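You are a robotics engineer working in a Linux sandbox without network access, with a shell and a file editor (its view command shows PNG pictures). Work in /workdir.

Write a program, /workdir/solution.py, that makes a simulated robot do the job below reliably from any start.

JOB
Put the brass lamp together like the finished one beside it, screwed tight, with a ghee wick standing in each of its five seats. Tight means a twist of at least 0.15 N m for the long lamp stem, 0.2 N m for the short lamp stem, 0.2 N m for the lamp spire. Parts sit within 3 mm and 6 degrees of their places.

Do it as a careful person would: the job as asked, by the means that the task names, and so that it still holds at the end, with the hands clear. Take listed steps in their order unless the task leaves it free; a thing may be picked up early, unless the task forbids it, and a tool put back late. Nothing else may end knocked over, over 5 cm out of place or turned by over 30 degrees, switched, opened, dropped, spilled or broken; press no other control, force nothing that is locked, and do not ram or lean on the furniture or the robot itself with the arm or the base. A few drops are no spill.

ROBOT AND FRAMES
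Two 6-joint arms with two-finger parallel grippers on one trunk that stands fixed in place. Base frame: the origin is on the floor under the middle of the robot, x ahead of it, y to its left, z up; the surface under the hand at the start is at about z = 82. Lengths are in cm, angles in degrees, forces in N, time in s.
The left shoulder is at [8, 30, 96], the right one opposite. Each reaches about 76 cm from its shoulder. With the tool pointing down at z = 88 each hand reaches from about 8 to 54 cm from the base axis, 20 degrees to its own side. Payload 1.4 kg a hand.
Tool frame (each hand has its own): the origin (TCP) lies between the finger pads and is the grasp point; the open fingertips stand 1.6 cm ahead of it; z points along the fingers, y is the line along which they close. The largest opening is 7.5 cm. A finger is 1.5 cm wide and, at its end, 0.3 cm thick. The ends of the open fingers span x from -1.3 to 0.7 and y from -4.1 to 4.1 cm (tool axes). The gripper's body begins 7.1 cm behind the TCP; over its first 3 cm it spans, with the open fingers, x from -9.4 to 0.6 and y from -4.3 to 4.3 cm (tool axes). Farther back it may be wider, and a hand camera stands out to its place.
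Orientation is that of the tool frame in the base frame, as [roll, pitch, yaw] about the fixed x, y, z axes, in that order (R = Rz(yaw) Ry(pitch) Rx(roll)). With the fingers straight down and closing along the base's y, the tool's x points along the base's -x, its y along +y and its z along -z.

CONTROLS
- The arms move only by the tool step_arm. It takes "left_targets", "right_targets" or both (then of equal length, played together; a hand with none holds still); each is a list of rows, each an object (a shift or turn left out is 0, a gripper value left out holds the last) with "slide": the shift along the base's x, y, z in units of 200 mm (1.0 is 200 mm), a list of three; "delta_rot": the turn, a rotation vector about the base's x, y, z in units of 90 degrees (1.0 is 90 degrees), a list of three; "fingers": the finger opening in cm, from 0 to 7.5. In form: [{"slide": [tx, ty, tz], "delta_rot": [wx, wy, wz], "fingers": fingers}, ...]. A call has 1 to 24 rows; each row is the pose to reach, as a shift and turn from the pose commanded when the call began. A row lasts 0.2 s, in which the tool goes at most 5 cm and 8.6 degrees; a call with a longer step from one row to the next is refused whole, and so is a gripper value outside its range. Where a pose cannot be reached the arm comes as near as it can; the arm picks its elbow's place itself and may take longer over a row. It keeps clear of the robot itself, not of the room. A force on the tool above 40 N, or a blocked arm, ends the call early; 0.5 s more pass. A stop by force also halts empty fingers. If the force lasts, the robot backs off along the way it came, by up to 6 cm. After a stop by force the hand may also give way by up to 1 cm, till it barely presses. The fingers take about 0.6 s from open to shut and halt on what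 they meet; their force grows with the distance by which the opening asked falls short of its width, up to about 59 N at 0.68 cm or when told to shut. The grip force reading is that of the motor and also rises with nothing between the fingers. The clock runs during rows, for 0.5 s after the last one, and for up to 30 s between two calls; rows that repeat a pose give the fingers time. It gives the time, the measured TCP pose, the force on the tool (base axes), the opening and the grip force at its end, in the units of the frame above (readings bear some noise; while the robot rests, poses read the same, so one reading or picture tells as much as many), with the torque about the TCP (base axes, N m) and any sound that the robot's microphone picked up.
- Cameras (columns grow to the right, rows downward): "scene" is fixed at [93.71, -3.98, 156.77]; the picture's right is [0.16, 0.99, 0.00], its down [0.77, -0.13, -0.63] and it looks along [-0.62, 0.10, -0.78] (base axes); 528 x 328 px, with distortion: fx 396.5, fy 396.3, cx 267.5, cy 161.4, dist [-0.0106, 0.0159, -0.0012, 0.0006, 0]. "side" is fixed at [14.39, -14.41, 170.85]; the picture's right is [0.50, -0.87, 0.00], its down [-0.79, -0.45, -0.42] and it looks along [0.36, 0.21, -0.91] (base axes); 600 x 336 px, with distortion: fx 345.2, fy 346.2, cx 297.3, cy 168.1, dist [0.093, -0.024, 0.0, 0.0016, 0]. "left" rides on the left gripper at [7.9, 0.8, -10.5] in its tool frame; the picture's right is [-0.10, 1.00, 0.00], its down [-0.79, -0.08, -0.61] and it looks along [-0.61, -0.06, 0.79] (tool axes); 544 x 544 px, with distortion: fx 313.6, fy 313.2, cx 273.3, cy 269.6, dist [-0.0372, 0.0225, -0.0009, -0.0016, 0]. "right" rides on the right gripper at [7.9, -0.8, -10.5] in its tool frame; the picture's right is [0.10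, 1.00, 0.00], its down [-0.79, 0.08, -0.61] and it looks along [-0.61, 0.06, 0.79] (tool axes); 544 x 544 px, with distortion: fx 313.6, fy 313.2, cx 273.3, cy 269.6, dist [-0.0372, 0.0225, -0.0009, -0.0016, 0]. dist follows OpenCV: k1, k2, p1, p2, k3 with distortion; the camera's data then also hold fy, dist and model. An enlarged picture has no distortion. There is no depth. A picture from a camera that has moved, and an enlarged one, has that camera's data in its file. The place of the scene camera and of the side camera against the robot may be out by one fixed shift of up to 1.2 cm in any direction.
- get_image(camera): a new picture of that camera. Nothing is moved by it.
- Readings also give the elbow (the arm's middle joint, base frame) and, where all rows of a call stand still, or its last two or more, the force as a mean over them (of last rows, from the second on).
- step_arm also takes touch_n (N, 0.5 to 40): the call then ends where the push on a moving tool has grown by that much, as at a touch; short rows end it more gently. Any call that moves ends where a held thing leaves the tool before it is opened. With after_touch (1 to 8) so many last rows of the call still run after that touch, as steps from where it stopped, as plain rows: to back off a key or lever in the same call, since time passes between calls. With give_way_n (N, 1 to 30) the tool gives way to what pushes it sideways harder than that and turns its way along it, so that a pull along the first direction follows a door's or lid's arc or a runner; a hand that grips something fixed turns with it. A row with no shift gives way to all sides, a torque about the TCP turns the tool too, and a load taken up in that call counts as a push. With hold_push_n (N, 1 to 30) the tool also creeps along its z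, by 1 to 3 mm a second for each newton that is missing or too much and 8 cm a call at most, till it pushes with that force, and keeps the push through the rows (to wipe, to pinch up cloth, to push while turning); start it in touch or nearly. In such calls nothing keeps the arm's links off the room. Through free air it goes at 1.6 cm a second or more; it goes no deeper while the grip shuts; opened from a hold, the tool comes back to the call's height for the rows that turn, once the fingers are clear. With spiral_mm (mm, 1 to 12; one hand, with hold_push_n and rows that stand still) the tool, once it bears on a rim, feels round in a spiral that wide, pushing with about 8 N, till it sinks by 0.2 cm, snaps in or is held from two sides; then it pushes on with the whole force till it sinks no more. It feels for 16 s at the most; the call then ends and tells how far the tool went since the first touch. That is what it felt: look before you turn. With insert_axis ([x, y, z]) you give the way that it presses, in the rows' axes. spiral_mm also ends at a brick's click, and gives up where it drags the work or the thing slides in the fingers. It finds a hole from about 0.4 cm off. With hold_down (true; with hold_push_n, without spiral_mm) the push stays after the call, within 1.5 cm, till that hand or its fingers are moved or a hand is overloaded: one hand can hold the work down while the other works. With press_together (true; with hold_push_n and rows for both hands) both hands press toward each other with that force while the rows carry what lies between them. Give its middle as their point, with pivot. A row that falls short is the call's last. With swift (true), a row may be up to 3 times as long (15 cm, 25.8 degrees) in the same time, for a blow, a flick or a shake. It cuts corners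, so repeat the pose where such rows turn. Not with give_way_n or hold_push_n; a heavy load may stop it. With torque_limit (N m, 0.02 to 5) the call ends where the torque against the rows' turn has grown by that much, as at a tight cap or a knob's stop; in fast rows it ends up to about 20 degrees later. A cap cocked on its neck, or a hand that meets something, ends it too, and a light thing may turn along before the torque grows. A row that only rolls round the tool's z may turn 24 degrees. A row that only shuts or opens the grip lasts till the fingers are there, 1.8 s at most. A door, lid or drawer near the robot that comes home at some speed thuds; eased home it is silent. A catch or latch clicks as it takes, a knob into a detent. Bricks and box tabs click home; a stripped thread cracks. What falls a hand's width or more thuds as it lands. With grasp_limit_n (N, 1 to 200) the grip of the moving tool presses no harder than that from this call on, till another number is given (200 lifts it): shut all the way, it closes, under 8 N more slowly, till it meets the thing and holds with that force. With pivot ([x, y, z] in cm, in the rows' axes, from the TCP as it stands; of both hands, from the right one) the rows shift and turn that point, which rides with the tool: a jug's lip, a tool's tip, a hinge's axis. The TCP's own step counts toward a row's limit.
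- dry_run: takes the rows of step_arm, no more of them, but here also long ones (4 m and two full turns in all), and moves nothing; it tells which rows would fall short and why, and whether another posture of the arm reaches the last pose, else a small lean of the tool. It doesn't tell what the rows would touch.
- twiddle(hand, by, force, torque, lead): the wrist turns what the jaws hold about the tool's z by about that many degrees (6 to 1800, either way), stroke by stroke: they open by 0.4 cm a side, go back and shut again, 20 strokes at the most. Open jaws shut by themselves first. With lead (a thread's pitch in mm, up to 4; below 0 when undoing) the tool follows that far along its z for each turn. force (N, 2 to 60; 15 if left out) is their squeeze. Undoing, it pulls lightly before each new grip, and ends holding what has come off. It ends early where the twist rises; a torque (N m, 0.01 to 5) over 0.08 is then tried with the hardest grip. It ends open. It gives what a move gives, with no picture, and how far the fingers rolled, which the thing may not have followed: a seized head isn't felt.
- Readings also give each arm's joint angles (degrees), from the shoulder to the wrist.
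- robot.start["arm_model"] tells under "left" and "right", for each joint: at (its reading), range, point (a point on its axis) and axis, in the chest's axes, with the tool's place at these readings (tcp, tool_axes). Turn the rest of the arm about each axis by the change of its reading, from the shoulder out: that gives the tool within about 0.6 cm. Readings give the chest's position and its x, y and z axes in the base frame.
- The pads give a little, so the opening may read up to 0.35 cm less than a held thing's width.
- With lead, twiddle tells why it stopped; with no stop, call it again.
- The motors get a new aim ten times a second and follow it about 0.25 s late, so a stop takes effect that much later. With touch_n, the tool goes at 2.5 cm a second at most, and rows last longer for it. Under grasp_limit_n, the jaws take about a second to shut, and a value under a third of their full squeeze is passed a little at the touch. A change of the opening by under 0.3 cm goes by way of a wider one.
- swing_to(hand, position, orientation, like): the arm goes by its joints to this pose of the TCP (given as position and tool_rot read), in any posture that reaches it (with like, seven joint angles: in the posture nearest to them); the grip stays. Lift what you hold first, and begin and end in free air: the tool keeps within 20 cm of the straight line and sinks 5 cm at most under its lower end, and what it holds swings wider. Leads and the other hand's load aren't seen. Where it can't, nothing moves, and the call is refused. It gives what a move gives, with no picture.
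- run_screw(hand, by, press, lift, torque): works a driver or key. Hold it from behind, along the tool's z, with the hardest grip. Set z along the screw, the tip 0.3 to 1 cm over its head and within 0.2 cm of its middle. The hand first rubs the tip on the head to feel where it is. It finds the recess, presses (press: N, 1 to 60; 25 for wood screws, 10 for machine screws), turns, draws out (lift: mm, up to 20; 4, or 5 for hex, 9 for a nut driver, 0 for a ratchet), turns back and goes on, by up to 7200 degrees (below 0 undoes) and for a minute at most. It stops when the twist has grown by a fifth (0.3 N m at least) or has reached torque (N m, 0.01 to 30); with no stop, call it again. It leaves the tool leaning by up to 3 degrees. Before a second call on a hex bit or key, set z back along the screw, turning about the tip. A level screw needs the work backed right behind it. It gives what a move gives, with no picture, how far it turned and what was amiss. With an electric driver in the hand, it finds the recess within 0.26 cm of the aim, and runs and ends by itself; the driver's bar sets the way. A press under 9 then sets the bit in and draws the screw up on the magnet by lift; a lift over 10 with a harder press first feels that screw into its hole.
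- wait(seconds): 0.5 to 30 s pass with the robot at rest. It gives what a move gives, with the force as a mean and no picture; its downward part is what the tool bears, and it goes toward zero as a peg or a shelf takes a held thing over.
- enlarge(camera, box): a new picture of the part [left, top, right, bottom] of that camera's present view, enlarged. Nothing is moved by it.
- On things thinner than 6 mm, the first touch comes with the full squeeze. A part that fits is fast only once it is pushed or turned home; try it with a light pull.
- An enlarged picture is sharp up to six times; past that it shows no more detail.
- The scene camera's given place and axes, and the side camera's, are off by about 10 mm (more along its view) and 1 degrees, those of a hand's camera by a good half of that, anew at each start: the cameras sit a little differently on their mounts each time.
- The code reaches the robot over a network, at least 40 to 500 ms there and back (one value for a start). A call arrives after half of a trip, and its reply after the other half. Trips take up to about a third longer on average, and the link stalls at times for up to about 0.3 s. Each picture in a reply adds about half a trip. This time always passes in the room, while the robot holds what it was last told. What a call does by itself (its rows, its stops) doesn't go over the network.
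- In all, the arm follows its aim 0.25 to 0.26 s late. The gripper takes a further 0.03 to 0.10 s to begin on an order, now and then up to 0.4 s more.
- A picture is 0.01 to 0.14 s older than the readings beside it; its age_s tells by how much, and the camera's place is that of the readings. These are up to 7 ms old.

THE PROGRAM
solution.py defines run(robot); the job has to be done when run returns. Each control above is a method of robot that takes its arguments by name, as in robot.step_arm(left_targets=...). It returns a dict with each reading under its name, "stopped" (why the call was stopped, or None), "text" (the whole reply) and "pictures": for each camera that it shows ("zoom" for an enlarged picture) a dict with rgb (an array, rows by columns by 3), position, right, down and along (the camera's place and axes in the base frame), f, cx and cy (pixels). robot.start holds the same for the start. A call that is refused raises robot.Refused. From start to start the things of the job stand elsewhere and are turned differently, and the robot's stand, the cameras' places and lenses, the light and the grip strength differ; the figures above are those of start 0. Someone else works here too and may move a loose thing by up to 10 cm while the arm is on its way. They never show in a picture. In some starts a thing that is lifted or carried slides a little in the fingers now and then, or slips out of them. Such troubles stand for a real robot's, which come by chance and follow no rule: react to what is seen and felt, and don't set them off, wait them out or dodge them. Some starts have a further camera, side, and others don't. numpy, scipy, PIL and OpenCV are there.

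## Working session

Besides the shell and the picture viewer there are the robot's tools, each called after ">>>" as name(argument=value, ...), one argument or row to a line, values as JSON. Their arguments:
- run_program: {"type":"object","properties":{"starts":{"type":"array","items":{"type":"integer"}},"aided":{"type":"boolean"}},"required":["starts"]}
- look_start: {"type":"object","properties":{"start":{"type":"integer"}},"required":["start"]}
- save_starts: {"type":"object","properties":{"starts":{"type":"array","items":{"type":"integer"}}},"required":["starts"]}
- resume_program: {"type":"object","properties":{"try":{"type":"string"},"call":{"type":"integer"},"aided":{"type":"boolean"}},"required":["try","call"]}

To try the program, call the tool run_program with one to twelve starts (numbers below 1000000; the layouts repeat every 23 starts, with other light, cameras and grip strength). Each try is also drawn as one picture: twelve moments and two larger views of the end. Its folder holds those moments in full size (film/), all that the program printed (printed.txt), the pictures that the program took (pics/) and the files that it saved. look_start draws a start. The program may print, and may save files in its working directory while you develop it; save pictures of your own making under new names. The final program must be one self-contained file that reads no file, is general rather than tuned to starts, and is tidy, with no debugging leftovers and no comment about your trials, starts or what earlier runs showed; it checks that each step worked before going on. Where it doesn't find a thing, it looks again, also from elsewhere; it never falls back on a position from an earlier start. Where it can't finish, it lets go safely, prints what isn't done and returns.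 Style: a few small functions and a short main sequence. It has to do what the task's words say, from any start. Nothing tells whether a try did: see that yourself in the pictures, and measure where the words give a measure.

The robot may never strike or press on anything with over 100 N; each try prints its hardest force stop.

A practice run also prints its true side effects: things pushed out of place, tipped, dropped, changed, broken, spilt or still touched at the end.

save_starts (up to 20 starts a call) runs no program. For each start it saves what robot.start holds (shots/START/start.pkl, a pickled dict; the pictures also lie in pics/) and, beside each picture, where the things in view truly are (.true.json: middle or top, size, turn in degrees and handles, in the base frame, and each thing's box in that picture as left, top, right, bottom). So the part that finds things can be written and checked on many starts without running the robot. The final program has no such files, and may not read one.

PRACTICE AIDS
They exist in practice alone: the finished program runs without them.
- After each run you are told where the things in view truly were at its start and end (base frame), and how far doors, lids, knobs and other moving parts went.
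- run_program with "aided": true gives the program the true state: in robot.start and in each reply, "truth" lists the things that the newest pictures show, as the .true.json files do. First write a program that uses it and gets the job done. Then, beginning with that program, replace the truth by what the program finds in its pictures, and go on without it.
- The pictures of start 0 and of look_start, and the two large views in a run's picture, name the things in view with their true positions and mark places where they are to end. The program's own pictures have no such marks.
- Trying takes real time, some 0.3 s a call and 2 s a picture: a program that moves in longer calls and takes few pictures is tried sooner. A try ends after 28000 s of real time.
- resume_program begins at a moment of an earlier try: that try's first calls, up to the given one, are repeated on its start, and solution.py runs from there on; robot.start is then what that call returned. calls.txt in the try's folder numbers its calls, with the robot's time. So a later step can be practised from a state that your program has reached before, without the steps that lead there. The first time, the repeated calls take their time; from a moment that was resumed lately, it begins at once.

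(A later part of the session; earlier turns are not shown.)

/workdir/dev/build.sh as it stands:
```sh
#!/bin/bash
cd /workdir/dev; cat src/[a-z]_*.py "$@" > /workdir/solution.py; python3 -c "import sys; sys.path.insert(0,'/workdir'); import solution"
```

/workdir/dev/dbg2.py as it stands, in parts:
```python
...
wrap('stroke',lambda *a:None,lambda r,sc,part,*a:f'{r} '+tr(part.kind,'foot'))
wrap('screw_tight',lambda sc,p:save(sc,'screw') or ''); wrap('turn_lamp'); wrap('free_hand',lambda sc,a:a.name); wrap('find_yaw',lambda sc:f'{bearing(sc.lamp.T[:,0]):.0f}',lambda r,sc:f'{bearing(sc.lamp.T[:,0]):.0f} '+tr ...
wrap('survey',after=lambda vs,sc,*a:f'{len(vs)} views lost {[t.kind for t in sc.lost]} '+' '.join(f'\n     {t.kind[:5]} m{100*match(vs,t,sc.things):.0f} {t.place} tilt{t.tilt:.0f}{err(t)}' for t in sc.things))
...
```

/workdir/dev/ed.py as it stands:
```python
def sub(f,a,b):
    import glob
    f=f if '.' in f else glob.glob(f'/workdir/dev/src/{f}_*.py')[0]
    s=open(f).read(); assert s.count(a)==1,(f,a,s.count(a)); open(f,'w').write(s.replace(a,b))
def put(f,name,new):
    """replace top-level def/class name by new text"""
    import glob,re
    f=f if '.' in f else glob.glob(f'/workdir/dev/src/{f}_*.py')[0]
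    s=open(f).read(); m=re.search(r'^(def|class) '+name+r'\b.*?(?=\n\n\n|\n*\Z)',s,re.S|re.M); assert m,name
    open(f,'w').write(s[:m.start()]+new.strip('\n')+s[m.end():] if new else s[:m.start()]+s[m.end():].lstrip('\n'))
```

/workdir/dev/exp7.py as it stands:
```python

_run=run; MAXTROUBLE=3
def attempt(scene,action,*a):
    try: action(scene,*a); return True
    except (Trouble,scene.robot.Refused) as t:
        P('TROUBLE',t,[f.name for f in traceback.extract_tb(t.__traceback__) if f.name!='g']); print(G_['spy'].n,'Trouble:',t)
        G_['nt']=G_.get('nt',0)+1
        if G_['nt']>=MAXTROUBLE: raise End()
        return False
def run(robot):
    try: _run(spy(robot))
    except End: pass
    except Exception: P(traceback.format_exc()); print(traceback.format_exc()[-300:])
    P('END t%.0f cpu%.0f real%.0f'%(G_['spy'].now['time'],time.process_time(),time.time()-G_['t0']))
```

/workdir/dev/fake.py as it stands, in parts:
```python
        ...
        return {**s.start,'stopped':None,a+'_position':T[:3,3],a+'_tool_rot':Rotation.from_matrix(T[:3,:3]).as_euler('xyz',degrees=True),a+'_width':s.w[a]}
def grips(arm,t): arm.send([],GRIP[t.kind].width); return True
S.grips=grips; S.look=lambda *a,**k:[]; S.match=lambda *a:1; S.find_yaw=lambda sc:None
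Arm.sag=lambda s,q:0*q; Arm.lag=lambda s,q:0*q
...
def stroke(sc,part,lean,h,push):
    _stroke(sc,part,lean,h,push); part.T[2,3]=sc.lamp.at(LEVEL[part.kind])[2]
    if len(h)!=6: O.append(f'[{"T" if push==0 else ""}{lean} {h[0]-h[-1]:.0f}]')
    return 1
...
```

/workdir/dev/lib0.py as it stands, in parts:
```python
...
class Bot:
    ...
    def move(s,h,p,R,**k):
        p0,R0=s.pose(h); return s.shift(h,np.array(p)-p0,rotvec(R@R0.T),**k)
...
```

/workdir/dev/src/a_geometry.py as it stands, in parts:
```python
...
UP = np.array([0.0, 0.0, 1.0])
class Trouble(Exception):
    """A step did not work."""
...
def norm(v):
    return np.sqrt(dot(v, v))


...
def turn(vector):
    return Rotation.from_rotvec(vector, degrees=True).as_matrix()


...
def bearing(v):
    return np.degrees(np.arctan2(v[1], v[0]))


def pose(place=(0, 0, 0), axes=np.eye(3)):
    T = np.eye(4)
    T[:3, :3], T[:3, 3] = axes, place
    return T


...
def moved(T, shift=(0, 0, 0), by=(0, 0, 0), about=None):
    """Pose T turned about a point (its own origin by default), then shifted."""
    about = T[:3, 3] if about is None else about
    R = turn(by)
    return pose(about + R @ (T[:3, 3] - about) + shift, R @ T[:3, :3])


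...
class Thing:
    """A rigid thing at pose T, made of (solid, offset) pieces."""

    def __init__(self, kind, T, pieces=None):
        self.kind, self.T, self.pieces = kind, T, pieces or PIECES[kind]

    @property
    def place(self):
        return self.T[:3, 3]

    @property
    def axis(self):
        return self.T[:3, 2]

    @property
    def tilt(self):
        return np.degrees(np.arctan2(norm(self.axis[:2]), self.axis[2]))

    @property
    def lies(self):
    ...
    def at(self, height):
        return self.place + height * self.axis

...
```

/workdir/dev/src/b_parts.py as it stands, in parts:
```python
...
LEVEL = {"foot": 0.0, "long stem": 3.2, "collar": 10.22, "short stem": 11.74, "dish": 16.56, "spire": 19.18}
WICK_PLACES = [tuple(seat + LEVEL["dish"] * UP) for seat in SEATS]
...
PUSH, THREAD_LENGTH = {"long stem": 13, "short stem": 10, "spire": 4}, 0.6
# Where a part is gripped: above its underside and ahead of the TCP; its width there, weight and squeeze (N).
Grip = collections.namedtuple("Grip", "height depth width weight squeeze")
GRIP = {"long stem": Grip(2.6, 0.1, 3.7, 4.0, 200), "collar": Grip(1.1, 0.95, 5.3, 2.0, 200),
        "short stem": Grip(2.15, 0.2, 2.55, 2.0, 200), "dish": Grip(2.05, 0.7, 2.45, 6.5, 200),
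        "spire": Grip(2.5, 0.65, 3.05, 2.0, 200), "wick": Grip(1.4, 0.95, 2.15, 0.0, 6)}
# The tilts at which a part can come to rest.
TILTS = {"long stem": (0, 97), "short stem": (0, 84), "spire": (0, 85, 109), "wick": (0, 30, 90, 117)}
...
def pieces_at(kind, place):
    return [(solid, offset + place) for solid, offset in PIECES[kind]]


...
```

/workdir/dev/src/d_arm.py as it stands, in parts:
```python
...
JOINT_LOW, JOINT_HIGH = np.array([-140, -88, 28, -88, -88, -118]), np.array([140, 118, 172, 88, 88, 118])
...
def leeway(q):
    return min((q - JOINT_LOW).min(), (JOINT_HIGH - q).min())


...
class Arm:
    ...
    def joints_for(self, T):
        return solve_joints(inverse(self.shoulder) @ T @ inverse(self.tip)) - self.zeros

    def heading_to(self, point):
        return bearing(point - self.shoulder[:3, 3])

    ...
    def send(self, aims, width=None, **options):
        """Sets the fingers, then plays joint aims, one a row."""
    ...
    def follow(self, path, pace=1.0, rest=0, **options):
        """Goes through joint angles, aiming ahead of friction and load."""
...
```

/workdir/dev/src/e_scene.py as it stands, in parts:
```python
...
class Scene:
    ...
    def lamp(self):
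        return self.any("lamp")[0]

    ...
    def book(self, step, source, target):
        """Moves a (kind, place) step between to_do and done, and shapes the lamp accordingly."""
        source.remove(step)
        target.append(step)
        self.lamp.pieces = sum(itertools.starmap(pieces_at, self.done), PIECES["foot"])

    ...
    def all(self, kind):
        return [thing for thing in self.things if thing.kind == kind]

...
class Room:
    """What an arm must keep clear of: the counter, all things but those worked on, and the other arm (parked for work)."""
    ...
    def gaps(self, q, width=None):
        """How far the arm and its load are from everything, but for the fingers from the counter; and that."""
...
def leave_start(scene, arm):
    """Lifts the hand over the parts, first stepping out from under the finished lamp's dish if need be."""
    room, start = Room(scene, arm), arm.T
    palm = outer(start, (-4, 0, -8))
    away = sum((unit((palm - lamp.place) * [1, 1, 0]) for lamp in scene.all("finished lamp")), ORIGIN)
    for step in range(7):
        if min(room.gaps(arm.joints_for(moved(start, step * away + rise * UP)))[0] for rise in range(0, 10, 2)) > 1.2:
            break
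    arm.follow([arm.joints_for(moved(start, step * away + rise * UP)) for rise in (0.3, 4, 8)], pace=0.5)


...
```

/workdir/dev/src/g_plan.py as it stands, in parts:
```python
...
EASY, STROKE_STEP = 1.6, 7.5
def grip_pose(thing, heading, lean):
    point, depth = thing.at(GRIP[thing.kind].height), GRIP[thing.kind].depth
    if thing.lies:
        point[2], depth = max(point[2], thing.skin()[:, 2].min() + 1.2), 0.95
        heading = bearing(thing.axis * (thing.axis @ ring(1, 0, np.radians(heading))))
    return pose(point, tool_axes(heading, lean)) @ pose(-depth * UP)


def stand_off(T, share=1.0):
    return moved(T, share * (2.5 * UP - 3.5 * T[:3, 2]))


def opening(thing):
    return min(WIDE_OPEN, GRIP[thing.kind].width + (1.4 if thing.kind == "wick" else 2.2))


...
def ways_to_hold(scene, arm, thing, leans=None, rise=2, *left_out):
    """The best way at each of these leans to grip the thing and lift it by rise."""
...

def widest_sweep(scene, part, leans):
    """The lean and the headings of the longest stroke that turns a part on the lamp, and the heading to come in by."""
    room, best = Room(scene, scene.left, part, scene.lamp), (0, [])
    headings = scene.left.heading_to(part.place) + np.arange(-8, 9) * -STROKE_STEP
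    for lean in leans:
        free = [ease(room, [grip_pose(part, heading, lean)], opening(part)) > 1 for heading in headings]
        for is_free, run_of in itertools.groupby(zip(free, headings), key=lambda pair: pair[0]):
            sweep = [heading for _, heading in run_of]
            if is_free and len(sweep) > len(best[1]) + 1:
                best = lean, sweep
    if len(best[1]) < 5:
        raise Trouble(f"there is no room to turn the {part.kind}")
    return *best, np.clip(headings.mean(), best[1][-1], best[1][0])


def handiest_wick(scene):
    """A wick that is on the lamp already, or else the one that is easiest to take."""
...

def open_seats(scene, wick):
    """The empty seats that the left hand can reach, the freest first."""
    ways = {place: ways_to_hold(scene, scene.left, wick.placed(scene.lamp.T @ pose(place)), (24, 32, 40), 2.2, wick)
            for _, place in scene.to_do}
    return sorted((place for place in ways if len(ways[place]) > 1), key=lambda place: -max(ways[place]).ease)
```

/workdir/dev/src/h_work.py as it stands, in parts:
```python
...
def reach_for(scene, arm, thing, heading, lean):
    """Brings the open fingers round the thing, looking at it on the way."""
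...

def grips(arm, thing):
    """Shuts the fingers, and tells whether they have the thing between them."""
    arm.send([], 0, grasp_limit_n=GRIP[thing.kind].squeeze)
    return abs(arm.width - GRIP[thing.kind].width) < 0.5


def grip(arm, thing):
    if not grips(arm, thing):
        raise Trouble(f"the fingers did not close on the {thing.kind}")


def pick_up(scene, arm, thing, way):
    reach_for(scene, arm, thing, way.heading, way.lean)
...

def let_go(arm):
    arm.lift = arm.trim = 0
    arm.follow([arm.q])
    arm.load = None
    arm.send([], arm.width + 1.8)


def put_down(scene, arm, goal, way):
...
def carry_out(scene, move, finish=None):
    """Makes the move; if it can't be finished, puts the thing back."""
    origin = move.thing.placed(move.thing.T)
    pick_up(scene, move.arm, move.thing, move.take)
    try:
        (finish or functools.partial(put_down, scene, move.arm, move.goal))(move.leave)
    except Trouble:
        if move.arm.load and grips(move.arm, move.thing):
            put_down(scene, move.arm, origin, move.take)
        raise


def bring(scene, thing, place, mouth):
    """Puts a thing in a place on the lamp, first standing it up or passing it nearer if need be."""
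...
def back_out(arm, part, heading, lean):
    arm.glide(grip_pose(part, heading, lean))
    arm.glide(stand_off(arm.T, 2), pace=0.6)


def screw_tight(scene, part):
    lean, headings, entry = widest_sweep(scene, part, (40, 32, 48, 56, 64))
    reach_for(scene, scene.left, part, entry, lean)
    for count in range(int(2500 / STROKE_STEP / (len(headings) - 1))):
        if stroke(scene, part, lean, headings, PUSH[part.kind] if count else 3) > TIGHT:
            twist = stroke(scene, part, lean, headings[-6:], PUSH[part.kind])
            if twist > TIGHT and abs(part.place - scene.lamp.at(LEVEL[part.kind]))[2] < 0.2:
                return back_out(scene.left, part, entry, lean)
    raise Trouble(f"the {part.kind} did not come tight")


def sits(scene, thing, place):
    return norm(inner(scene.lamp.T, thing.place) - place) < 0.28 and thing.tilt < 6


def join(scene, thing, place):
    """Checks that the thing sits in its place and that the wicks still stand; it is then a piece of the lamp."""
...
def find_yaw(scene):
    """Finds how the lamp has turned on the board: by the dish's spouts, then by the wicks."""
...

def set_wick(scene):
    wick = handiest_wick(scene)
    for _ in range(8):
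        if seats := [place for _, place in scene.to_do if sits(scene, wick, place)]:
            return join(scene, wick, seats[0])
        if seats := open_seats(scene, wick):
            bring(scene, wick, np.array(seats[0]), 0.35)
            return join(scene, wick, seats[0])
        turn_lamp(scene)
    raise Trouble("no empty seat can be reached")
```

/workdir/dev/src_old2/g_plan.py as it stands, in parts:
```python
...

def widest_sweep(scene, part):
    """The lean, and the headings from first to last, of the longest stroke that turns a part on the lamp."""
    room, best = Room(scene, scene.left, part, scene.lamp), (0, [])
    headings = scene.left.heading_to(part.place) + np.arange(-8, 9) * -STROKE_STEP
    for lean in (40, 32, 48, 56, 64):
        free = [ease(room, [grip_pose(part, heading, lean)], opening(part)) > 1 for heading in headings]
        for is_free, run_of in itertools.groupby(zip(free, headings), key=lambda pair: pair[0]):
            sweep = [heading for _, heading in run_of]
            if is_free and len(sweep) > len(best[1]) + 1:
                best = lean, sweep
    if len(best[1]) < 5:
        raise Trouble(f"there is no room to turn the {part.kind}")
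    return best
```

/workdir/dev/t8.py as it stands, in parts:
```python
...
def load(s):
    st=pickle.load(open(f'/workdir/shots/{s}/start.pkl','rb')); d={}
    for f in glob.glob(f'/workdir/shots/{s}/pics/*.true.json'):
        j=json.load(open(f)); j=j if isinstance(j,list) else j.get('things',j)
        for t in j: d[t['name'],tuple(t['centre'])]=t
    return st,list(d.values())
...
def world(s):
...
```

```bash
cd /workdir/dev && cat > /tmp/f2.py <<'EOF'
import sys; sys.path.insert(0,'/workdir/dev')
from fake import *
for s in (1,20,7,15,11):
    sc=t8.world(s); a=sc.left
    for st in sc.to_do[:5]: sc.book(st,sc.to_do,sc.done)
    sc.things=[sc.lamp,*sc.all('finished lamp')]; h0=a.heading_to(sc.lamp.place)
    print(s,'r',norm((sc.lamp.place-a.shoulder[:3,3])[:2]),'fin',sc.all('finished lamp')[0].place-sc.lamp.place,h0)
    for ang in range(-90,91,18):
        sc.lamp.T=pose(sc.lamp.place,turn((h0+180+ang)*UP)); w=Thing('wick',sc.lamp.T@pose(WICK_PLACES[0])); room=Room(sc,a,w,bed=w.place)
        ways={x.lean:x for x in ways_to_hold(sc,a,w,range(20,60,4),2.2,w)}
        o=f'{ang:4d} '
        for l in range(24,56,4):
            T=grip_pose(w,a.heading_to(w.place),l)
            o+=f'| {l}:'+(f'{ways[l].ease:.2f}h{ways[l].heading-h0:+3.0f}' if l in ways else '   -    ')+f' g{room.gaps(a.joints_for(T),opening(w))[0]:.1f} l{leeway(a.joints_for(stand_off(T,2.2))):3.0f}'
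        print(o)
EOF
python3 /tmp/f2.py | head -38
```

```text
1 r 37.213169711810366 fin [-0.77 23.2   0.  ] -4.46955747821206
 -90 | 24:   -     g-0.2 l -4| 28:   -     g-0.2 l  4| 32:   -     g-0.2 l 11| 36:   -     g-0.2 l 17| 40:   -     g-0.2 l 24| 44:   -     g-0.2 l 30| 48:   -     g-0.2 l 36| 52:   -     g-0.2 l 41
 -72 | 24:   -     g-0.2 l -3| 28:   -     g-0.1 l  4| 32:   -     g-0.1 l 11| 36:   -     g-0.1 l 17| 40:   -     g-0.1 l 23| 44:   -     g-0.1 l 29| 48:   -     g-0.1 l 34| 52:   -     g-0.1 l 40
 -54 | 24:   -     g-0.1 l -2| 28:   -     g-0.1 l  4| 32:   -     g-0.1 l 11| 36:   -     g-0.1 l 16| 40:0.11h-39 g-0.1 l 22| 44:0.08h-39 g-0.1 l 28| 48:0.04h-39 g-0.1 l 33| 52:   -     g-0.1 l 38
 -36 | 24:   -     g0.3 l -2| 28:   -     g0.3 l  4| 32:0.21h-22 g0.3 l 10| 36:0.19h-22 g0.3 l 16| 40:0.16h-22 g0.2 l 21| 44:0.12h-22 g0.2 l 27| 48:0.07h-22 g0.2 l 32| 52:0.02h-22 g0.2 l 37
 -18 | 24:   -     g0.4 l -2| 28:0.24h-16 g0.4 l  4| 32:0.27h-16 g0.4 l 10| 36:0.24h-16 g0.4 l 16| 40:0.20h-16 g0.4 l 21| 44:0.16h-16 g0.3 l 26| 48:0.12h -7 g0.3 l 31| 52:0.07h -7 g0.3 l 36
   0 | 24:   -     g0.8 l -2| 28:0.39h +0 g0.8 l  4| 32:0.37h +0 g0.8 l 10| 36:0.34h +0 g0.7 l 15| 40:0.29h +0 g0.7 l 21| 44:0.24h +0 g0.6 l 26| 48:0.19h +0 g0.6 l 31| 52:0.13h +0 g0.5 l 36
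  18 | 24:   -     g0.4 l -2| 28:0.24h+16 g0.4 l  4| 32:0.27h+16 g0.4 l 10| 36:0.24h+16 g0.4 l 16| 40:0.20h+16 g0.4 l 21| 44:0.16h+16 g0.3 l 26| 48:0.12h +7 g0.3 l 31| 52:0.07h +7 g0.3 l 36
  36 | 24:   -     g0.3 l -2| 28:   -     g0.3 l  4| 32:0.21h+22 g0.3 l 10| 36:0.19h+22 g0.3 l 16| 40:0.16h+22 g0.3 l 21| 44:0.12h+22 g0.2 l 27| 48:0.07h+22 g0.2 l 32| 52:0.02h+22 g0.2 l 37
  54 | 24:   -     g-0.1 l -2| 28:   -     g-0.1 l  4| 32:   -     g-0.1 l 11| 36:   -     g-0.1 l 16| 40:0.11h+39 g-0.1 l 22| 44:0.08h+39 g-0.1 l 28| 48:0.04h+39 g-0.1 l 33| 52:   -     g-0.1 l 38
  72 | 24:   -     g-0.2 l -3| 28:   -     g-0.1 l  4| 32:   -     g-0.1 l 11| 36:   -     g-0.1 l 17| 40:   -     g-0.1 l 23| 44:   -     g-0.1 l 29| 48:   -     g-0.1 l 34| 52:   -     g-0.1 l 40
  90 | 24:   -     g-0.2 l -4| 28:   -     g-0.2 l  4| 32:   -     g-0.2 l 11| 36:   -     g-0.2 l 17| 40:   -     g-0.2 l 24| 44:   -     g-0.2 l 30| 48:   -     g-0.2 l 36| 52:   -     g-0.2 l 41
20 r 47.30169130168603 fin [-3.9  26.07  0.  ] -0.4845193550447338
 -90 | 24:   -     g-0.2 l-14| 28:   -     g-0.2 l-14| 32:   -     g-0.2 l -1| 36:   -     g-0.2 l 13| 40:   -     g-0.2 l 23| 44:   -     g-0.2 l 31| 48:   -     g-0.2 l 39| 52:   -     g-0.2 l 47
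 -72 | 24:   -     g-0.1 l-14| 28:   -     g-0.1 l-14| 32:   -     g-0.1 l  4| 36:   -     g-0.1 l 15| 40:   -     g-0.1 l 24| 44:   -     g-0.1 l 32| 48:   -     g-0.1 l 39| 52:   -     g-0.1 l 47
 -54 | 24:   -     g-0.1 l-16| 28:   -     g-0.1 l-10| 32:   -     g-0.1 l  6| 36:   -     g-0.1 l 16| 40:   -     g-0.1 l 24| 44:0.11h-40 g-0.1 l 32| 48:0.07h-40 g-0.1 l 39| 52:0.02h-40 g-0.1 l 46
 -36 | 24:   -     g0.3 l-16| 28:   -     g0.3 l -4| 32:   -     g0.3 l  8| 36:0.18h-23 g0.3 l 17| 40:0.17h-23 g0.3 l 24| 44:0.14h-23 g0.2 l 32| 48:0.10h-23 g0.2 l 39| 52:0.05h-23 g0.2 l 46
 -18 | 24:   -     g0.4 l-17| 28:   -     g0.4 l -2| 32:0.29h-16 g0.4 l  8| 36:0.26h-16 g0.4 l 17| 40:0.22h-16 g0.4 l 24| 44:0.18h-16 g0.4 l 32| 48:0.13h-16 g0.3 l 39| 52:0.08h -7 g0.3 l 45
   0 | 24:   -     g0.8 l-17| 28:   -     g0.8 l -2| 32:0.37h -0 g0.8 l  9| 36:0.34h -0 g0.7 l 17| 40:0.29h -0 g0.7 l 25| 44:0.24h -0 g0.6 l 32| 48:0.19h -0 g0.6 l 38| 52:0.13h -0 g0.5 l 45
  18 | 24:   -     g0.4 l-17| 28:   -     g0.4 l -2| 32:0.29h+16 g0.4 l  8| 36:0.26h+16 g0.4 l 17| 40:0.22h+16 g0.4 l 24| 44:0.18h+16 g0.4 l 32| 48:0.13h+16 g0.3 l 39| 52:0.08h +7 g0.3 l 45
  36 | 24:   -     g0.3 l-16| 28:   -     g0.3 l -4| 32:   -     g0.3 l  8| 36:0.18h+23 g0.3 l 17| 40:0.17h+23 g0.2 l 24| 44:0.14h+23 g0.2 l 32| 48:0.10h+23 g0.2 l 39| 52:0.05h+23 g0.2 l 46
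  54 | 24:   -     g-0.1 l-16| 28:   -     g-0.1 l-10| 32:   -     g-0.1 l  6| 36:   -     g-0.1 l 16| 40:   -     g-0.1 l 24| 44:0.11h+40 g-0.1 l 32| 48:0.07h+40 g-0.1 l 39| 52:0.02h+40 g-0.1 l 46
  72 | 24:   -     g-0.1 l-14| 28:   -     g-0.1 l-14| 32:   -     g-0.1 l  4| 36:   -     g-0.1 l 15| 40:   -     g-0.1 l 24| 44:   -     g-0.1 l 32| 48:   -     g-0.1 l 39| 52:   -     g-0.1 l 47
  90 | 24:   -     g-0.2 l-14| 28:   -     g-0.2 l-14| 32:   -     g-0.2 l -1| 36:   -     g-0.2 l 13| 40:   -     g-0.2 l 23| 44:   -     g-0.2 l 31| 48:   -     g-0.2 l 39| 52:   -     g-0.2 l 47
7 r 52.727696706759346 fin [ 0.99 16.89  0.  ] -14.273437152288704
 -90 | 24:   -     g-0.2 l-14| 28:   -     g-0.2 l-14| 32:   -     g-0.2 l-14| 36:   -     g-0.2 l-14| 40:   -     g-0.2 l 10| 44:   -     g-0.2 l 27| 48:   -     g-0.2 l 37| 52:   -     g-0.2 l 46
 -72 | 24:   -     g-0.2 l-14| 28:   -     g-0.1 l-14| 32:   -     g-0.1 l-14| 36:   -     g-0.1 l-14| 40:   -     g-0.1 l 18| 44:   -     g-0.1 l 29| 48:   -     g-0.1 l 38| 52:   -     g-0.1 l 47
 -54 | 24:   -     g-0.1 l-14| 28:   -     g-0.1 l-14| 32:   -     g-0.1 l-14| 36:   -     g-0.1 l  6| 40:   -     g-0.1 l 20| 44:   -     g-0.1 l 30| 48:0.08h-41 g-0.1 l 39| 52:0.03h-41 g-0.1 l 47
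 -36 | 24:   -     g0.3 l-14| 28:   -     g0.3 l-14| 32:   -     g0.3 l-14| 36:   -     g0.3 l 11| 40:0.16h-24 g0.2 l 22| 44:0.15h-24 g0.2 l 31| 48:0.11h-24 g0.2 l 39| 52:0.05h-24 g0.2 l 47
 -18 | 24:   -     g0.5 l-14| 28:   -     g0.4 l-14| 32:   -     g0.4 l-14| 36:0.27h-16 g0.4 l 12| 40:0.23h-16 g0.4 l 22| 44:0.18h-16 g0.4 l 31| 48:0.13h-16 g0.3 l 39| 52:0.09h -7 g0.3 l 47
   0 | 24:   -     g0.8 l-14| 28:   -     g0.8 l-14| 32:   -     g0.8 l-14| 36:0.34h +0 g0.7 l 12| 40:0.29h +0 g0.7 l 22| 44:0.24h +0 g0.6 l 31| 48:0.19h +0 g0.6 l 39| 52:0.13h +0 g0.5 l 47
  18 | 24:   -     g0.5 l-14| 28:   -     g0.4 l-14| 32:   -     g0.4 l-14| 36:0.27h+16 g0.4 l 12| 40:0.23h+16 g0.4 l 22| 44:0.18h+16 g0.4 l 31| 48:0.13h+16 g0.3 l 39| 52:0.09h +7 g0.3 l 47
  36 | 24:   -     g0.3 l-14| 28:   -     g0.3 l-14| 32:   -     g0.3 l-14| 36:   -     g0.2 l 11| 40:0.16h+24 g0.2 l 22| 44:0.15h+24 g0.2 l 31| 48:0.11h+24 g0.2 l 39| 52:0.05h+24 g0.2 l 47
  54 | 24:   -     g-0.1 l-14| 28:   -     g-0.1 l-14| 32:   -     g-0.1 l-14| 36:   -     g-0.1 l  6| 40:   -     g-0.1 l 20| 44:   -     g-0.1 l 30| 48:0.08h+41 g-0.1 l 39| 52:0.03h+41 g-0.1 l 47
  72 | 24:   -     g-0.2 l-14| 28:   -     g-0.1 l-14| 32:   -     g-0.1 l-14| 36:   -     g-0.1 l-14| 40:   -     g-0.1 l 18| 44:   -     g-0.1 l 29| 48:   -     g-0.1 l 38| 52:   -     g-0.1 l 47
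  90 | 24:   -     g-0.2 l-14| 28:   -     g-0.2 l-14| 32:   -     g-0.2 l-14| 36:   -     g-0.2 l-14| 40:   -     g-0.2 l 10| 44:   -     g-0.2 l 27| 48:   -     g-0.2 l 37| 52:   -     g-0.2 l 46
15 r 52.13108477674333 fin [-7.8  20.72  0.  ] -9.606871329322514
 -90 | 24:   -     g-0.2 l-14| 28:   -     g-0.2 l-14| 32:   -     g-0.2 l-14| 36:   -     g-0.2 l-14| 40:   -     g-0.2 l 14| 44:   -     g-0.2 l 28| 48:   -     g-0.2 l 38| 52:   -     g-0.2 l 47Exception ignored on flushing sys.stdout:
BrokenPipeError: [Errno 32] Broken pipe
```

```bash
cd /workdir/dev && cat > /tmp/f2.py <<'EOF'
import sys; sys.path.insert(0,'/workdir/dev')
from fake import *
S.GRIP['wick']=Grip(3.05,.85,.5,0,6)
for s in (1,2,14,20,0,7,15,11,10,18):
    sc=t8.world(s); a=sc.left
    for st in sc.to_do[:5]: sc.book(st,sc.to_do,sc.done)
    base=sc.lamp.pieces
    sc.things=[sc.lamp,*sc.all('finished lamp')]; h0=a.heading_to(sc.lamp.place)
    for full in (0,1):
      o=f'{s} r{norm((sc.lamp.place-a.shoulder[:3,3])[:2]):.0f} '
      sc.lamp.pieces=base+sum([pieces_at('wick',p) for p in WICK_PLACES[1:]],[])*full
      for ang in range(-162,181,36) if full else (-162,-144,-126,-108,-72,0,72,108,126,144,162,180):
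        sc.lamp.T=pose(sc.lamp.place,turn((h0+180+ang)*UP)); w=Thing('wick',sc.lamp.T@pose(WICK_PLACES[0]))
        ways=ways_to_hold(sc,a,w,range(24,64,8),2.2,w)
        o+=f'|{ang}: '+(f'{max(ways).ease:.1f} l{max(ways).lean} h{max(ways).heading-h0:.0f}' if ways else '-')
      print(o)
EOF
python3 /tmp/f2.py
```

```text
1 r37 |-162: 0.0 l32 h20|-144: 0.5 l48 h-41|-126: 0.5 l56 h-40|-108: 0.6 l56 h-21|-72: 0.8 l56 h-38|0: 1.4 l48 h0|72: 0.8 l56 h38|108: 0.6 l56 h21|126: 0.5 l56 h40|144: 0.5 l48 h41|162: 0.0 l32 h-20|180: 0.1 l32 h-0
1 r37 |-162: 0.0 l32 h20|-126: 0.5 l56 h-40|-90: 0.7 l56 h-38|-54: 1.0 l56 h-30|-18: 1.3 l48 h-16|18: 1.3 l48 h16|54: 1.0 l56 h30|90: 0.7 l56 h38|126: 0.5 l56 h40|162: 0.0 l32 h-20
2 r31 |-162: 0.1 l32 h20|-144: 0.3 l56 h-41|-126: 0.5 l56 h-39|-108: 0.6 l56 h-19|-72: 0.8 l56 h-19|0: 1.4 l48 h0|72: 0.8 l56 h19|108: 0.6 l56 h19|126: 0.5 l56 h39|144: 0.3 l56 h41|162: 0.1 l32 h-20|180: 0.1 l32 h0
2 r31 |-162: 0.1 l32 h20|-126: 0.5 l56 h-39|-90: 0.6 l56 h-27|-54: 0.8 l40 h-10|-18: 1.2 l56 h-15|18: 1.2 l56 h15|54: 0.8 l40 h10|90: 0.6 l56 h27|126: 0.5 l56 h39|162: 0.1 l32 h-20
14 r43 |-162: 0.0 l56 h-43|-144: 0.5 l48 h-42|-126: 0.5 l40 h-22|-108: 0.6 l56 h-21|-72: 0.8 l56 h-39|0: 1.4 l48 h-0|72: 0.8 l56 h39|108: 0.6 l56 h21|126: 0.5 l40 h22|144: 0.5 l48 h42|162: 0.0 l56 h43|180: -
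14 r43 |-162: 0.0 l56 h-43|-126: 0.5 l40 h-22|-90: 0.7 l56 h-39|-54: 1.0 l56 h-31|-18: 1.3 l48 h-16|18: 1.3 l48 h16|54: 1.0 l56 h31|90: 0.7 l56 h39|126: 0.5 l40 h22|162: 0.0 l56 h43
20 r47 |-162: 0.0 l56 h-43|-144: 0.3 l56 h-33|-126: 0.5 l56 h-41|-108: 0.5 l56 h-22|-72: 0.8 l56 h-40|0: 1.4 l48 h-0|72: 0.8 l56 h40|108: 0.5 l56 h22|126: 0.5 l56 h41|144: 0.3 l56 h33|162: 0.0 l56 h43|180: -
20 r47 |-162: 0.0 l56 h-43|-126: 0.5 l56 h-41|-90: 0.7 l56 h-39|-54: 1.0 l56 h-31|-18: 1.3 l48 h-16|18: 1.3 l48 h16|54: 1.0 l56 h31|90: 0.7 l56 h39|126: 0.5 l56 h41|162: 0.0 l56 h43
0 r49 |-162: -|-144: 0.1 l56 h-33|-126: 0.5 l48 h-23|-108: 0.5 l56 h-22|-72: 0.8 l56 h-40|0: 1.4 l48 h0|72: 0.8 l56 h40|108: 0.5 l56 h22|126: 0.5 l56 h41|144: 0.3 l56 h33|162: 0.0 l56 h43|180: -
0 r49 |-162: -|-126: 0.5 l48 h-23|-90: 0.7 l56 h-31|-54: 1.0 l56 h-31|-18: 1.3 l48 h-16|18: 1.3 l48 h16|54: 1.0 l56 h31|90: 0.7 l56 h40|126: 0.5 l56 h41|162: 0.0 l56 h43
7 r53 |-162: -|-144: -|-126: 0.4 l56 h-23|-108: 0.5 l56 h-22|-72: 0.8 l56 h-22|0: 1.4 l48 h0|72: 0.8 l56 h40|108: 0.5 l56 h22|126: 0.5 l56 h32|144: 0.4 l56 h33|162: -|180: -
7 r53 |-162: -|-126: 0.4 l56 h-23|-90: 0.6 l56 h-4|-54: 1.0 l56 h-32|-18: 1.3 l48 h-16|18: 1.3 l48 h16|54: 1.0 l56 h32|90: 0.8 l56 h40|126: 0.5 l56 h32|162: -
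15 r52 |-162: -|-144: -|-126: 0.5 l48 h-23|-108: 0.5 l48 h-4|-72: 0.8 l48 h-22|0: 1.4 l48 h0|72: 0.8 l56 h40|108: 0.5 l56 h22|126: 0.5 l56 h32|144: 0.4 l56 h33|162: -|180: -
15 r52 |-162: -|-126: 0.5 l48 h-23|-90: 0.6 l56 h-4|-54: 1.0 l48 h-32|-18: 1.3 l48 h-16|18: 1.3 l48 h16|54: 1.0 l56 h32|90: 0.8 l56 h40|126: 0.5 l56 h32|162: -
11 r53 |-162: -|-144: -|-126: 0.3 l56 h-14|-108: 0.5 l48 h-4|-72: 0.8 l48 h-31|0: 1.4 l48 h0|72: 0.8 l56 h40|108: 0.5 l56 h22|126: 0.5 l56 h32|144: 0.4 l56 h33|162: -|180: -
11 r53 |-162: -|-126: 0.3 l56 h-14|-90: 0.6 l56 h-4|-54: 1.0 l48 h-32|-18: 1.3 l48 h-16|18: 1.3 l48 h16|54: 1.0 l56 h32|90: 0.8 l56 h40|126: 0.5 l56 h32|162: -
10 r50 |-162: -|-144: -|-126: 0.5 l48 h-23|-108: 0.5 l40 h-4|-72: 0.8 l48 h-31|0: 1.4 l48 h0|72: 0.8 l56 h40|108: 0.5 l40 h4|126: 0.5 l56 h41|144: 0.3 l56 h33|162: 0.0 l56 h43|180: -
10 r50 |-162: -|-126: 0.5 l48 h-23|-90: 0.6 l56 h-4|-54: 1.0 l48 h-31|-18: 1.3 l48 h-16|18: 1.3 l48 h16|54: 1.0 l56 h31|90: 0.7 l56 h40|126: 0.5 l56 h41|162: 0.0 l56 h43
18 r49 |-162: -|-144: 0.1 l56 h-33|-126: 0.5 l48 h-23|-108: 0.5 l56 h-22|-72: 0.8 l48 h-31|0: 1.4 l48 h-0|72: 0.8 l56 h40|108: 0.5 l56 h22|126: 0.5 l56 h41|144: 0.3 l56 h33|162: 0.0 l56 h43|180: -
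18 r49 |-162: -|-126: 0.5 l48 h-23|-90: 0.7 l56 h-31|-54: 1.0 l56 h-31|-18: 1.3 l48 h-16|18: 1.3 l48 h16|54: 1.0 l56 h31|90: 0.7 l56 h40|126: 0.5 l56 h41|162: 0.0 l56 h43
```

```bash
cd /workdir/dev && sed -i -E 's/GRIP\[(thing|part)\.kind\]/\1.grip/g' src/*.py && sed -i -E 's/GRIP\[(t|arm\.load)\.kind\]/\1.grip/g' dbg2.py fake.py && cat > /tmp/e.py <<'EOF'
import sys,re; sys.path.insert(0,'/workdir/dev')
from ed import *
f='/workdir/dev/src/b_parts.py'; s=open(f).read(); a=s.index('# Where a part is gripped'); b=s.index('# The tilts at')
open(f,'w').write(s[:a]+'''# Where a part is gripped: above its underside and ahead of the TCP; its width there; its weight and the
# squeeze (N); and by how much the open fingers are wider. A standing wick is taken by its tip.
Grip = collections.namedtuple("Grip", "height depth width weight squeeze play", defaults=(200, 2.2))
GRIP = {"long stem": Grip(2.6, 0.1, 3.7, 4.0), "collar": Grip(1.1, 0.95, 5.3, 2.0),
        "short stem": Grip(2.15, 0.2, 2.55, 2.0), "dish": Grip(2.05, 0.7, 2.45, 6.5),
        "spire": Grip(2.4, 0.2, 3.05, 2.0), "wick": Grip(3.05, 0.85, 0.55, 0.0, 6, 1.4)}
LYING_WICK_GRIP = Grip(1.0, 0.95, 2.15, 0.0, 6, 1.4)
'''+s[b:])
sub('a','''    @property
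    def is_raised(self):''','''    @property
    def grip(self):
        return LYING_WICK_GRIP if self.kind == "wick" and self.lies else GRIP[self.kind]

    @property
    def is_raised(self):''')
sub('g','(1.4 if thing.kind == "wick" else 2.2))','thing.grip.play)')
put('g','open_seats','''
def seat_angles(scene, turned=0):
    """The empty seats' angles round the lamp, from its side toward the left shoulder, after a clockwise turn."""
    near = scene.left.heading_to(scene.lamp.place) + turned - bearing(scene.lamp.T[:, 0])
    return np.array([(bearing(place) - near) % 360 - 180 for _, place in scene.to_do])
''')
sub('g','def widest_sweep(scene, part, leans):','def widest_sweep(scene, part):')
sub('g','for lean in leans:\n        free','for lean in (40, 32, 48, 56, 64):\n        free')
sub('h','widest_sweep(scene, part, (40, 32, 48, 56, 64))','widest_sweep(scene, part)')
put('h','turn_lamp','''
def turn_lamp(scene, angle):
    """Turns the whole lamp on the board by its spire, clockwise so that it stays tight, as far as one stroke goes."""
    spire = Thing("spire", pose(scene.lamp.at(LEVEL["spire"])))
    lean, headings, entry = widest_sweep(scene, spire)
    headings = sorted(sorted(headings, key=lambda heading: abs(heading - entry))[:2 + int(angle / STROKE_STEP)], reverse=True)
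    reach_for(scene, scene.left, spire, entry, lean)
    stroke(scene, spire, lean, headings, 0)
    scene.lamp.T = moved(scene.lamp.T, by=(headings[-1] - headings[0]) * UP)
    back_out(scene.left, spire, entry, lean)
    find_yaw(scene)
''')
put('h','set_wick','''
def set_wick(scene):
    """Sets a wick in a side seat; after the first, the lamp is turned to bring all the empty seats within reach."""
    wick = handiest_wick(scene)
    for _, place in scene.to_do:
        if sits(scene, wick, place):
            return join(scene, wick, place)
    for _ in range(6):
        if len(scene.to_do) < 5 and abs(seat_angles(scene)).max() > 124 and not wick.is_raised:
            turn_lamp(scene, min(range(0, 360, 3), key=lambda turned: max(abs(seat_angles(scene, turned)).max(), 100)))
    _, place = scene.to_do[abs(seat_angles(scene) + 85).argmin()]
    bring(scene, wick, np.array(place), 0.35)
    join(scene, wick, place)
''')
put('h','grips','''
def holds_load(arm):
    if arm.load:
        arm.send([], 0)
    return arm.load and arm.width > 0.15
''')
put('h','grip','''
def grip(arm, thing):
    arm.send([], 0, grasp_limit_n=thing.grip.squeeze)
    if abs(arm.width - thing.grip.width) > 0.5 or arm.width < 0.15:
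        raise Trouble(f"the fingers did not close on the {thing.kind}")
''')
sub('h','if move.arm.load and grips(move.arm, move.thing):','if holds_load(move.arm):')
put('h','let_go','''
def let_go(arm):
    arm.lift = arm.trim = 0
    arm.follow([arm.q])
    play, arm.load = arm.load.grip.play if arm.load else 2, None
    arm.send([], arm.width + play)
''')
sub('i','''        grips(arm, thing)
        if arm.width > 0.4:''','''        if holds_load(arm):''')
sub('e','arm.follow([arm.joints_for(moved(start, step * away + rise * UP)) for rise in (0.3, 4, 8)], pace=0.5)','''path = [arm.joints_for(moved(start, step * away + rise * UP)) for rise in (0.3, 4, 8)]
    arm.follow(np.clip(path, JOINT_LOW, JOINT_HIGH), pace=0.5)''')
F='/workdir/dev/fake.py'
sub(F,'def grips(','def grip('); sub(F,'S.grips=grips','S.grip=grip')
EOF
python3 /tmp/e.py && ./build.sh dbg.py && OMP_NUM_THREADS=1 timeout 570 python3 fake.py | sed -E 's/^([0-9]+):.*spL[0-9]+(\([0-9.]+\))? \[/\1: [/'
```

```text
0: [48 120] wiL52/0.7 [T40 90] wiL44/0.6 wiL52 wiL48 wiL48/0.6 OK t329 cpu12
1: [40 120] wiL56/0.7 [T40 98] wiL40/0.6 wiL48 wiL48 wiL-36>56* wiL44/0.6 OK t332 cpu15
2: [40 120] wiL36/0.6 [T40 98] wiL56/0.6 wiL48 wiL52 wiR36* wiL40/0.6 OK t333 cpu18
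3: !!the long stem can't be brought to the lamp ['mount', 'bring'] t11 cpu1
4: [40 120] wiL56/0.7 [T40 105] wiL48/0.6 wiL56 wiR44>-48* wiL48 wiL24>52* wiL36/0.6 OK t372 cpu19
5: [48 120] wiL48/0.6 [T40 75] wiL44/0.6 wiL40 wiL48 wiL48/0.6 OK t302 cpu10
6: [48 120] wiL56/0.7 [T48 98] wiL44/0.6 wiL52 wiL48 wiL48/0.6 OK t376 cpu20
7: [48 90] wiL52/0.6 [T48 90] wiL52/0.6 wiL52 wiL48 wiL48/0.6 OK t323 cpu13
8: [48 120] wiL52/0.7 [T48 98] wiL48/0.6 wiL52 wiL48 wiR36* wiL44/0.6 OK t378 cpu20
9: [48 120] wiL48/0.6 [T40 98] wiL44/0.6 wiL48 wiL8>-4* wiL-36>52* wiL48 wiR44>-48* wiL44/0.6 OK t396 cpu22
10: [48 105] wiL52/0.7 [T48 98] wiL48/0.6 wiL48 wiL48 wiL52/0.6 OK t327 cpu11
11: [48 90] wiL52/0.8 [T48 82] [T48 22] wiL56/0.6 wiL44 wiL48 wiL44/0.6 OK t358 cpu16
12: [40 120] wiL40/0.6 [T40 82] wiL56/0.6 wiL44 wiL44 wiL44>-48* wiL48/0.6 OK t368 cpu15
13: [40 120] wiL44/0.6 [T40 90] wiL56/0.6 wiL44 wiL48 wiL40>-48* wiL36/0.6 OK t329 cpu12
14: [40 120] wiL52/0.9 [T40 120] wiL36/0.6 wiL44 wiR36* wiL48 wiL56/0.6 OK t372 cpu19
15: [48 90] wiL48/0.6 [T48 82] wiL52/0.6 wiL48 wiL48 wiL48/0.6 OK t322 cpu10
16: [48 120] wiL56/0.6 [T48 82] wiL48/0.6 wiL52 wiL48 wiR44>16* wiL52/0.6 OK t328 cpu13
17: [48 120] wiL44/0.7 [T40 98] wiL40/0.6 wiL44 wiL52 wiL-36>52* wiL56/0.6 OK t384 cpu22
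18: [48 120] wiL44/0.6 [T48 90] wiL48/0.6 wiL52 wiL48 wiL44/0.6 OK t331 cpu15
19: [40 120] wiL44/1.0 [T40 120] wiL40/0.6 wiL48 wiL44 wiL52/0.6 OK t307 cpu10
20: [48 120] wiL40/0.6 [T48 82] wiL52/0.6 wiL48 wiL48 wiL40/0.6 OK t305 cpu10
21: [40 120] wiL56/0.8 [T40 112] wiL36/0.6 wiL48 wiL52 wiL52/0.5 OK t333 cpu17
22: [48 120] wiL52/0.5 [T48 68] wiL44/0.6 wiL48 wiR36* wiL48 wiR-36>56* wiL52/0.7 OK t381 cpu18
```

```bash
cd /workdir/dev && ./build.sh dbg.py dbg2.py exp7.py
```

```text
(no output)
```

>>> run_program(
  starts=[43,47,68],
  aided=true,
)

```text
start 43: the program ran to its end; ended at 638 s after 321 calls; force stops 0; side effects: nl high is still touched; picture: runs/017_start43/film.png
truly, at the start (base frame, cm): lamp foot middle [53.3, 29.6, 84.2], turned 20.0 degrees; lamp collar middle [47.5, -4.0, 83.6], turned -90.0 degrees; oil dish middle [50.9, 7.8, 84.2], turned -70.0 degrees; ghee wick middle [36.1, 22.9, 83.6], turned 84.0 degrees; ghee wick middle [36.8, 15.7, 84.5], turned 116.0 degrees; ghee wick middle [29.8, 1.9, 83.6], turned 87.0 degrees; ghee wick middle [35.4, 0.3, 84.5], turned -93.0 degrees; ghee wick middle [37.5, -12.5, 83.6], turned 50.0 degrees; long lamp stem middle [37.4, -6.8, 87.7], turned -149.0 degrees; short lamp stem middle [30.1, 17.2, 86.3], turned 50.0 degrees; lamp spire middle [39.1, 34.3, 85.5], turned 92.0 degrees; onion middle [48.0, -43.0, 85.9], turned -90.0 degrees; ginger root middle [41.0, -49.0, 83.4], turned -10.0 degrees; garlic bulb middle [51.0, -50.0, 84.6], turned -50.0 degrees; lamp board middle [46.5, 4.0, 82.4], turned -90.0 degrees; finished brass lamp middle [48.7, 55.6, 95.1], turned -84.0 degrees
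truly, at the end (base frame, cm): lamp foot middle [53.3, 30.0, 84.2], turned -12.0 degrees; lamp collar middle [53.3, 30.0, 93.0], turned -6.0 degrees; oil dish middle [50.9, 7.8, 84.2], turned -70.0 degrees; ghee wick middle [36.1, 22.9, 83.6], turned 84.0 degrees; ghee wick middle [36.8, 15.7, 84.5], turned 116.0 degrees; ghee wick middle [29.8, 1.9, 83.6], turned 87.0 degrees; ghee wick middle [35.4, 0.3, 84.5], turned -93.0 degrees; ghee wick middle [37.5, -12.5, 83.6], turned 50.0 degrees; long lamp stem middle [53.3, 30.0, 90.1], turned -133.0 degrees; short lamp stem middle [30.1, 17.2, 86.3], turned 50.0 degrees; lamp spire middle [39.1, 34.3, 85.5], turned 92.0 degrees; lamp board middle [46.5, 4.0, 82.4], turned -90.0 degrees; onion middle [48.0, -43.0, 85.9], turned -90.0 degrees; ginger root middle [41.0, -49.0, 83.4], turned -10.0 degrees; left store cupboard door middle [31.4, 14.4, 47.0], turned to 0.0 degrees (shut 0.0, open 108.0); garlic bulb middle [51.0, -50.0, 84.6], turned -50.0 degrees
truly, parts that move: right burner knob turns from 0 (shut) to 180 (open) degrees: 0 at the start, 0 to 0 on the way, 0 at the end; lighter button slides from 0 (shut) to 14 (open) mm: -0 at the start, -0 to -0 on the way, -0 at the end; left burner knob turns from 0 (shut) to 180 (open) degrees: 0 at the start, 0 to 0 on the way, 0 at the end; left store cupboard door turns from 0 (shut) to 108 (open) degrees: 0 at the start, 0 to 0 on the way, 0 at the end
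232 Trouble: the fingers did not close on the short stem
276 Trouble: the fingers did not close on the short stem
321 Trouble: the fingers did not close on the short stem

start 47: the program ran to its end; ended at 629 s after 339 calls; force stops 0; side effects: nl high is still touched; picture: runs/017_start47/film.png
truly, at the start (base frame, cm): lamp foot middle [43.1, 27.1, 84.2], turned 31.0 degrees; lamp collar middle [42.5, -9.0, 83.6], turned -90.0 degrees; oil dish middle [45.9, 2.8, 84.2], turned -70.0 degrees; ghee wick middle [31.6, 8.0, 84.5], turned -125.0 degrees; ghee wick middle [30.0, 4.0, 84.5], turned -90.0 degrees; ghee wick middle [24.4, -0.9, 82.8], turned -70.0 degrees; ghee wick middle [32.2, -7.2, 84.5], turned -117.0 degrees; ghee wick middle [42.9, -17.5, 83.6], turned -73.0 degrees; long lamp stem middle [51.5, -9.8, 87.7], turned -90.0 degrees; short lamp stem middle [23.8, 6.2, 86.3], turned -31.0 degrees; lamp spire middle [29.2, 16.9, 85.5], turned 87.0 degrees; onion middle [43.0, -48.0, 85.9], turned -90.0 degrees; finished brass lamp middle [41.7, 50.0, 95.1], turned -65.0 degrees; ginger root middle [36.0, -54.0, 83.4], turned -10.0 degrees; garlic bulb middle [46.0, -55.0, 84.6], turned -50.0 degrees; milk pan middle [65.0, -29.0, 86.9], turned -110.0 degrees
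truly, at the end (base frame, cm): lamp foot middle [43.5, 27.1, 84.2], turned -114.0 degrees; lamp collar middle [43.5, 27.0, 93.0], turned -3.0 degrees; oil dish middle [45.9, 2.8, 84.2], turned -70.0 degrees; ghee wick middle [31.6, 8.0, 84.5], turned -125.0 degrees; ghee wick middle [30.0, 4.0, 84.5], turned -90.0 degrees; ghee wick middle [24.4, -0.9, 82.8], turned -70.0 degrees; ghee wick middle [32.2, -7.2, 84.5], turned -117.0 degrees; ghee wick middle [42.9, -17.5, 83.6], turned -73.0 degrees; long lamp stem middle [43.5, 27.1, 90.1], turned 161.0 degrees; short lamp stem middle [23.9, 6.3, 86.3], turned -32.0 degrees; lamp spire middle [29.2, 16.9, 85.5], turned 87.0 degrees; lamp board middle [41.5, -1.0, 82.4], turned -90.0 degrees; onion middle [43.0, -48.0, 85.9], turned -90.0 degrees; ginger root middle [36.0, -54.0, 83.4], turned -10.0 degrees; left store cupboard door middle [26.4, 9.4, 47.0], turned to 0.0 degrees (shut 0.0, open 108.0); garlic bulb middle [46.0, -55.0, 84.6], turned -50.0 degrees
truly, parts that move: right burner knob turns from 0 (shut) to 180 (open) degrees: 0 at the start, 0 to 0 on the way, 0 at the end; left burner knob turns from 0 (shut) to 180 (open) degrees: 0 at the start, 0 to 0 on the way, 0 at the end; lighter button slides from 0 (shut) to 14 (open) mm: -0 at the start, -0 to -0 on the way, -0 at the end; left store cupboard door turns from 0 (shut) to 108 (open) degrees: 0 at the start, 0 to 0 on the way, 0 at the end
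251 Trouble: the fingers did not close on the short stem
295 Trouble: the fingers did not close on the short stem
339 Trouble: the fingers did not close on the short stem

start 68: the program ran to its end; ended at 593 s after 337 calls; force stops 0; side effects: nl high is still touched; picture: runs/017_start68/film.png
truly, at the start (base frame, cm): lamp foot middle [50.7, 15.3, 84.2], turned -46.0 degrees; lamp collar middle [47.5, -19.0, 83.6], turned -90.0 degrees; oil dish middle [53.9, -3.2, 84.2], turned -174.0 degrees; ghee wick middle [35.0, -1.0, 84.5], turned -90.0 degrees; ghee wick middle [33.9, -4.8, 84.5], turned -49.0 degrees; ghee wick middle [29.6, -11.1, 82.8], turned -111.0 degrees; ghee wick middle [41.8, -17.7, 84.5], turned -63.0 degrees; ghee wick middle [50.5, -35.4, 83.6], turned -85.0 degrees; long lamp stem middle [55.8, -17.3, 87.7], turned 75.0 degrees; short lamp stem middle [28.9, 13.7, 86.3], turned -142.0 degrees; lamp spire middle [36.7, 12.4, 85.5], turned -111.0 degrees; finished brass lamp middle [45.6, 36.6, 95.1], turned -97.0 degrees; lamp board middle [46.5, -11.0, 82.4], turned -90.0 degrees; onion middle [48.0, -58.0, 85.9], turned -90.0 degrees; milk pan middle [70.0, -39.0, 86.9], turned -110.0 degrees; left burner knob middle [71.6, 32.0, 87.3], turned to 0.0 degrees (shut 0.0, open 180.0)
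truly, at the end (base frame, cm): lamp foot middle [50.6, 15.6, 84.2], turned -76.0 degrees; lamp collar middle [50.7, 15.6, 93.0], turned -76.0 degrees; oil dish middle [53.9, -3.2, 84.2], turned -174.0 degrees; ghee wick middle [35.0, -1.0, 84.5], turned -90.0 degrees; ghee wick middle [33.9, -4.8, 84.5], turned -49.0 degrees; ghee wick middle [29.6, -11.1, 82.8], turned -111.0 degrees; ghee wick middle [41.8, -17.7, 84.5], turned -63.0 degrees; ghee wick middle [50.5, -35.4, 83.6], turned -85.0 degrees; long lamp stem middle [50.6, 15.6, 90.1], turned 93.0 degrees; short lamp stem middle [28.9, 13.6, 86.3], turned -142.0 degrees; lamp spire middle [36.7, 12.4, 85.5], turned -111.0 degrees; finished brass lamp middle [45.6, 36.6, 95.1], turned -97.0 degrees; lamp board middle [46.5, -11.0, 82.4], turned -90.0 degrees; left store cupboard door middle [31.4, -0.6, 47.0], turned to 0.0 degrees (shut 0.0, open 108.0); right pot cupboard door middle [31.4, 30.9, 47.0], turned to 0.0 degrees (shut 0.0, open 108.0); onion middle [48.0, -58.0, 85.9], turned -90.0 degrees
truly, parts that move: left burner knob turns from 0 (shut) to 180 (open) degrees: 0 at the start, 0 to 0 on the way, 0 at the end; right burner knob turns from 0 (shut) to 180 (open) degrees: 0 at the start, 0 to 0 on the way, 0 at the end; left store cupboard door turns from 0 (shut) to 108 (open) degrees: 0 at the start, 0 to 0 on the way, 0 at the end; lighter button slides from 0 (shut) to 14 (open) mm: -0 at the start, -0 to -0 on the way, -0 at the end; right pot cupboard door turns from 0 (shut) to 108 (open) degrees: 0 at the start, 0 to 0 on the way, 0 at the end
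247 Trouble: the fingers did not close on the short stem
291 Trouble: the fingers did not close on the short stem
337 Trouble: the fingers did not close on the short stem
```

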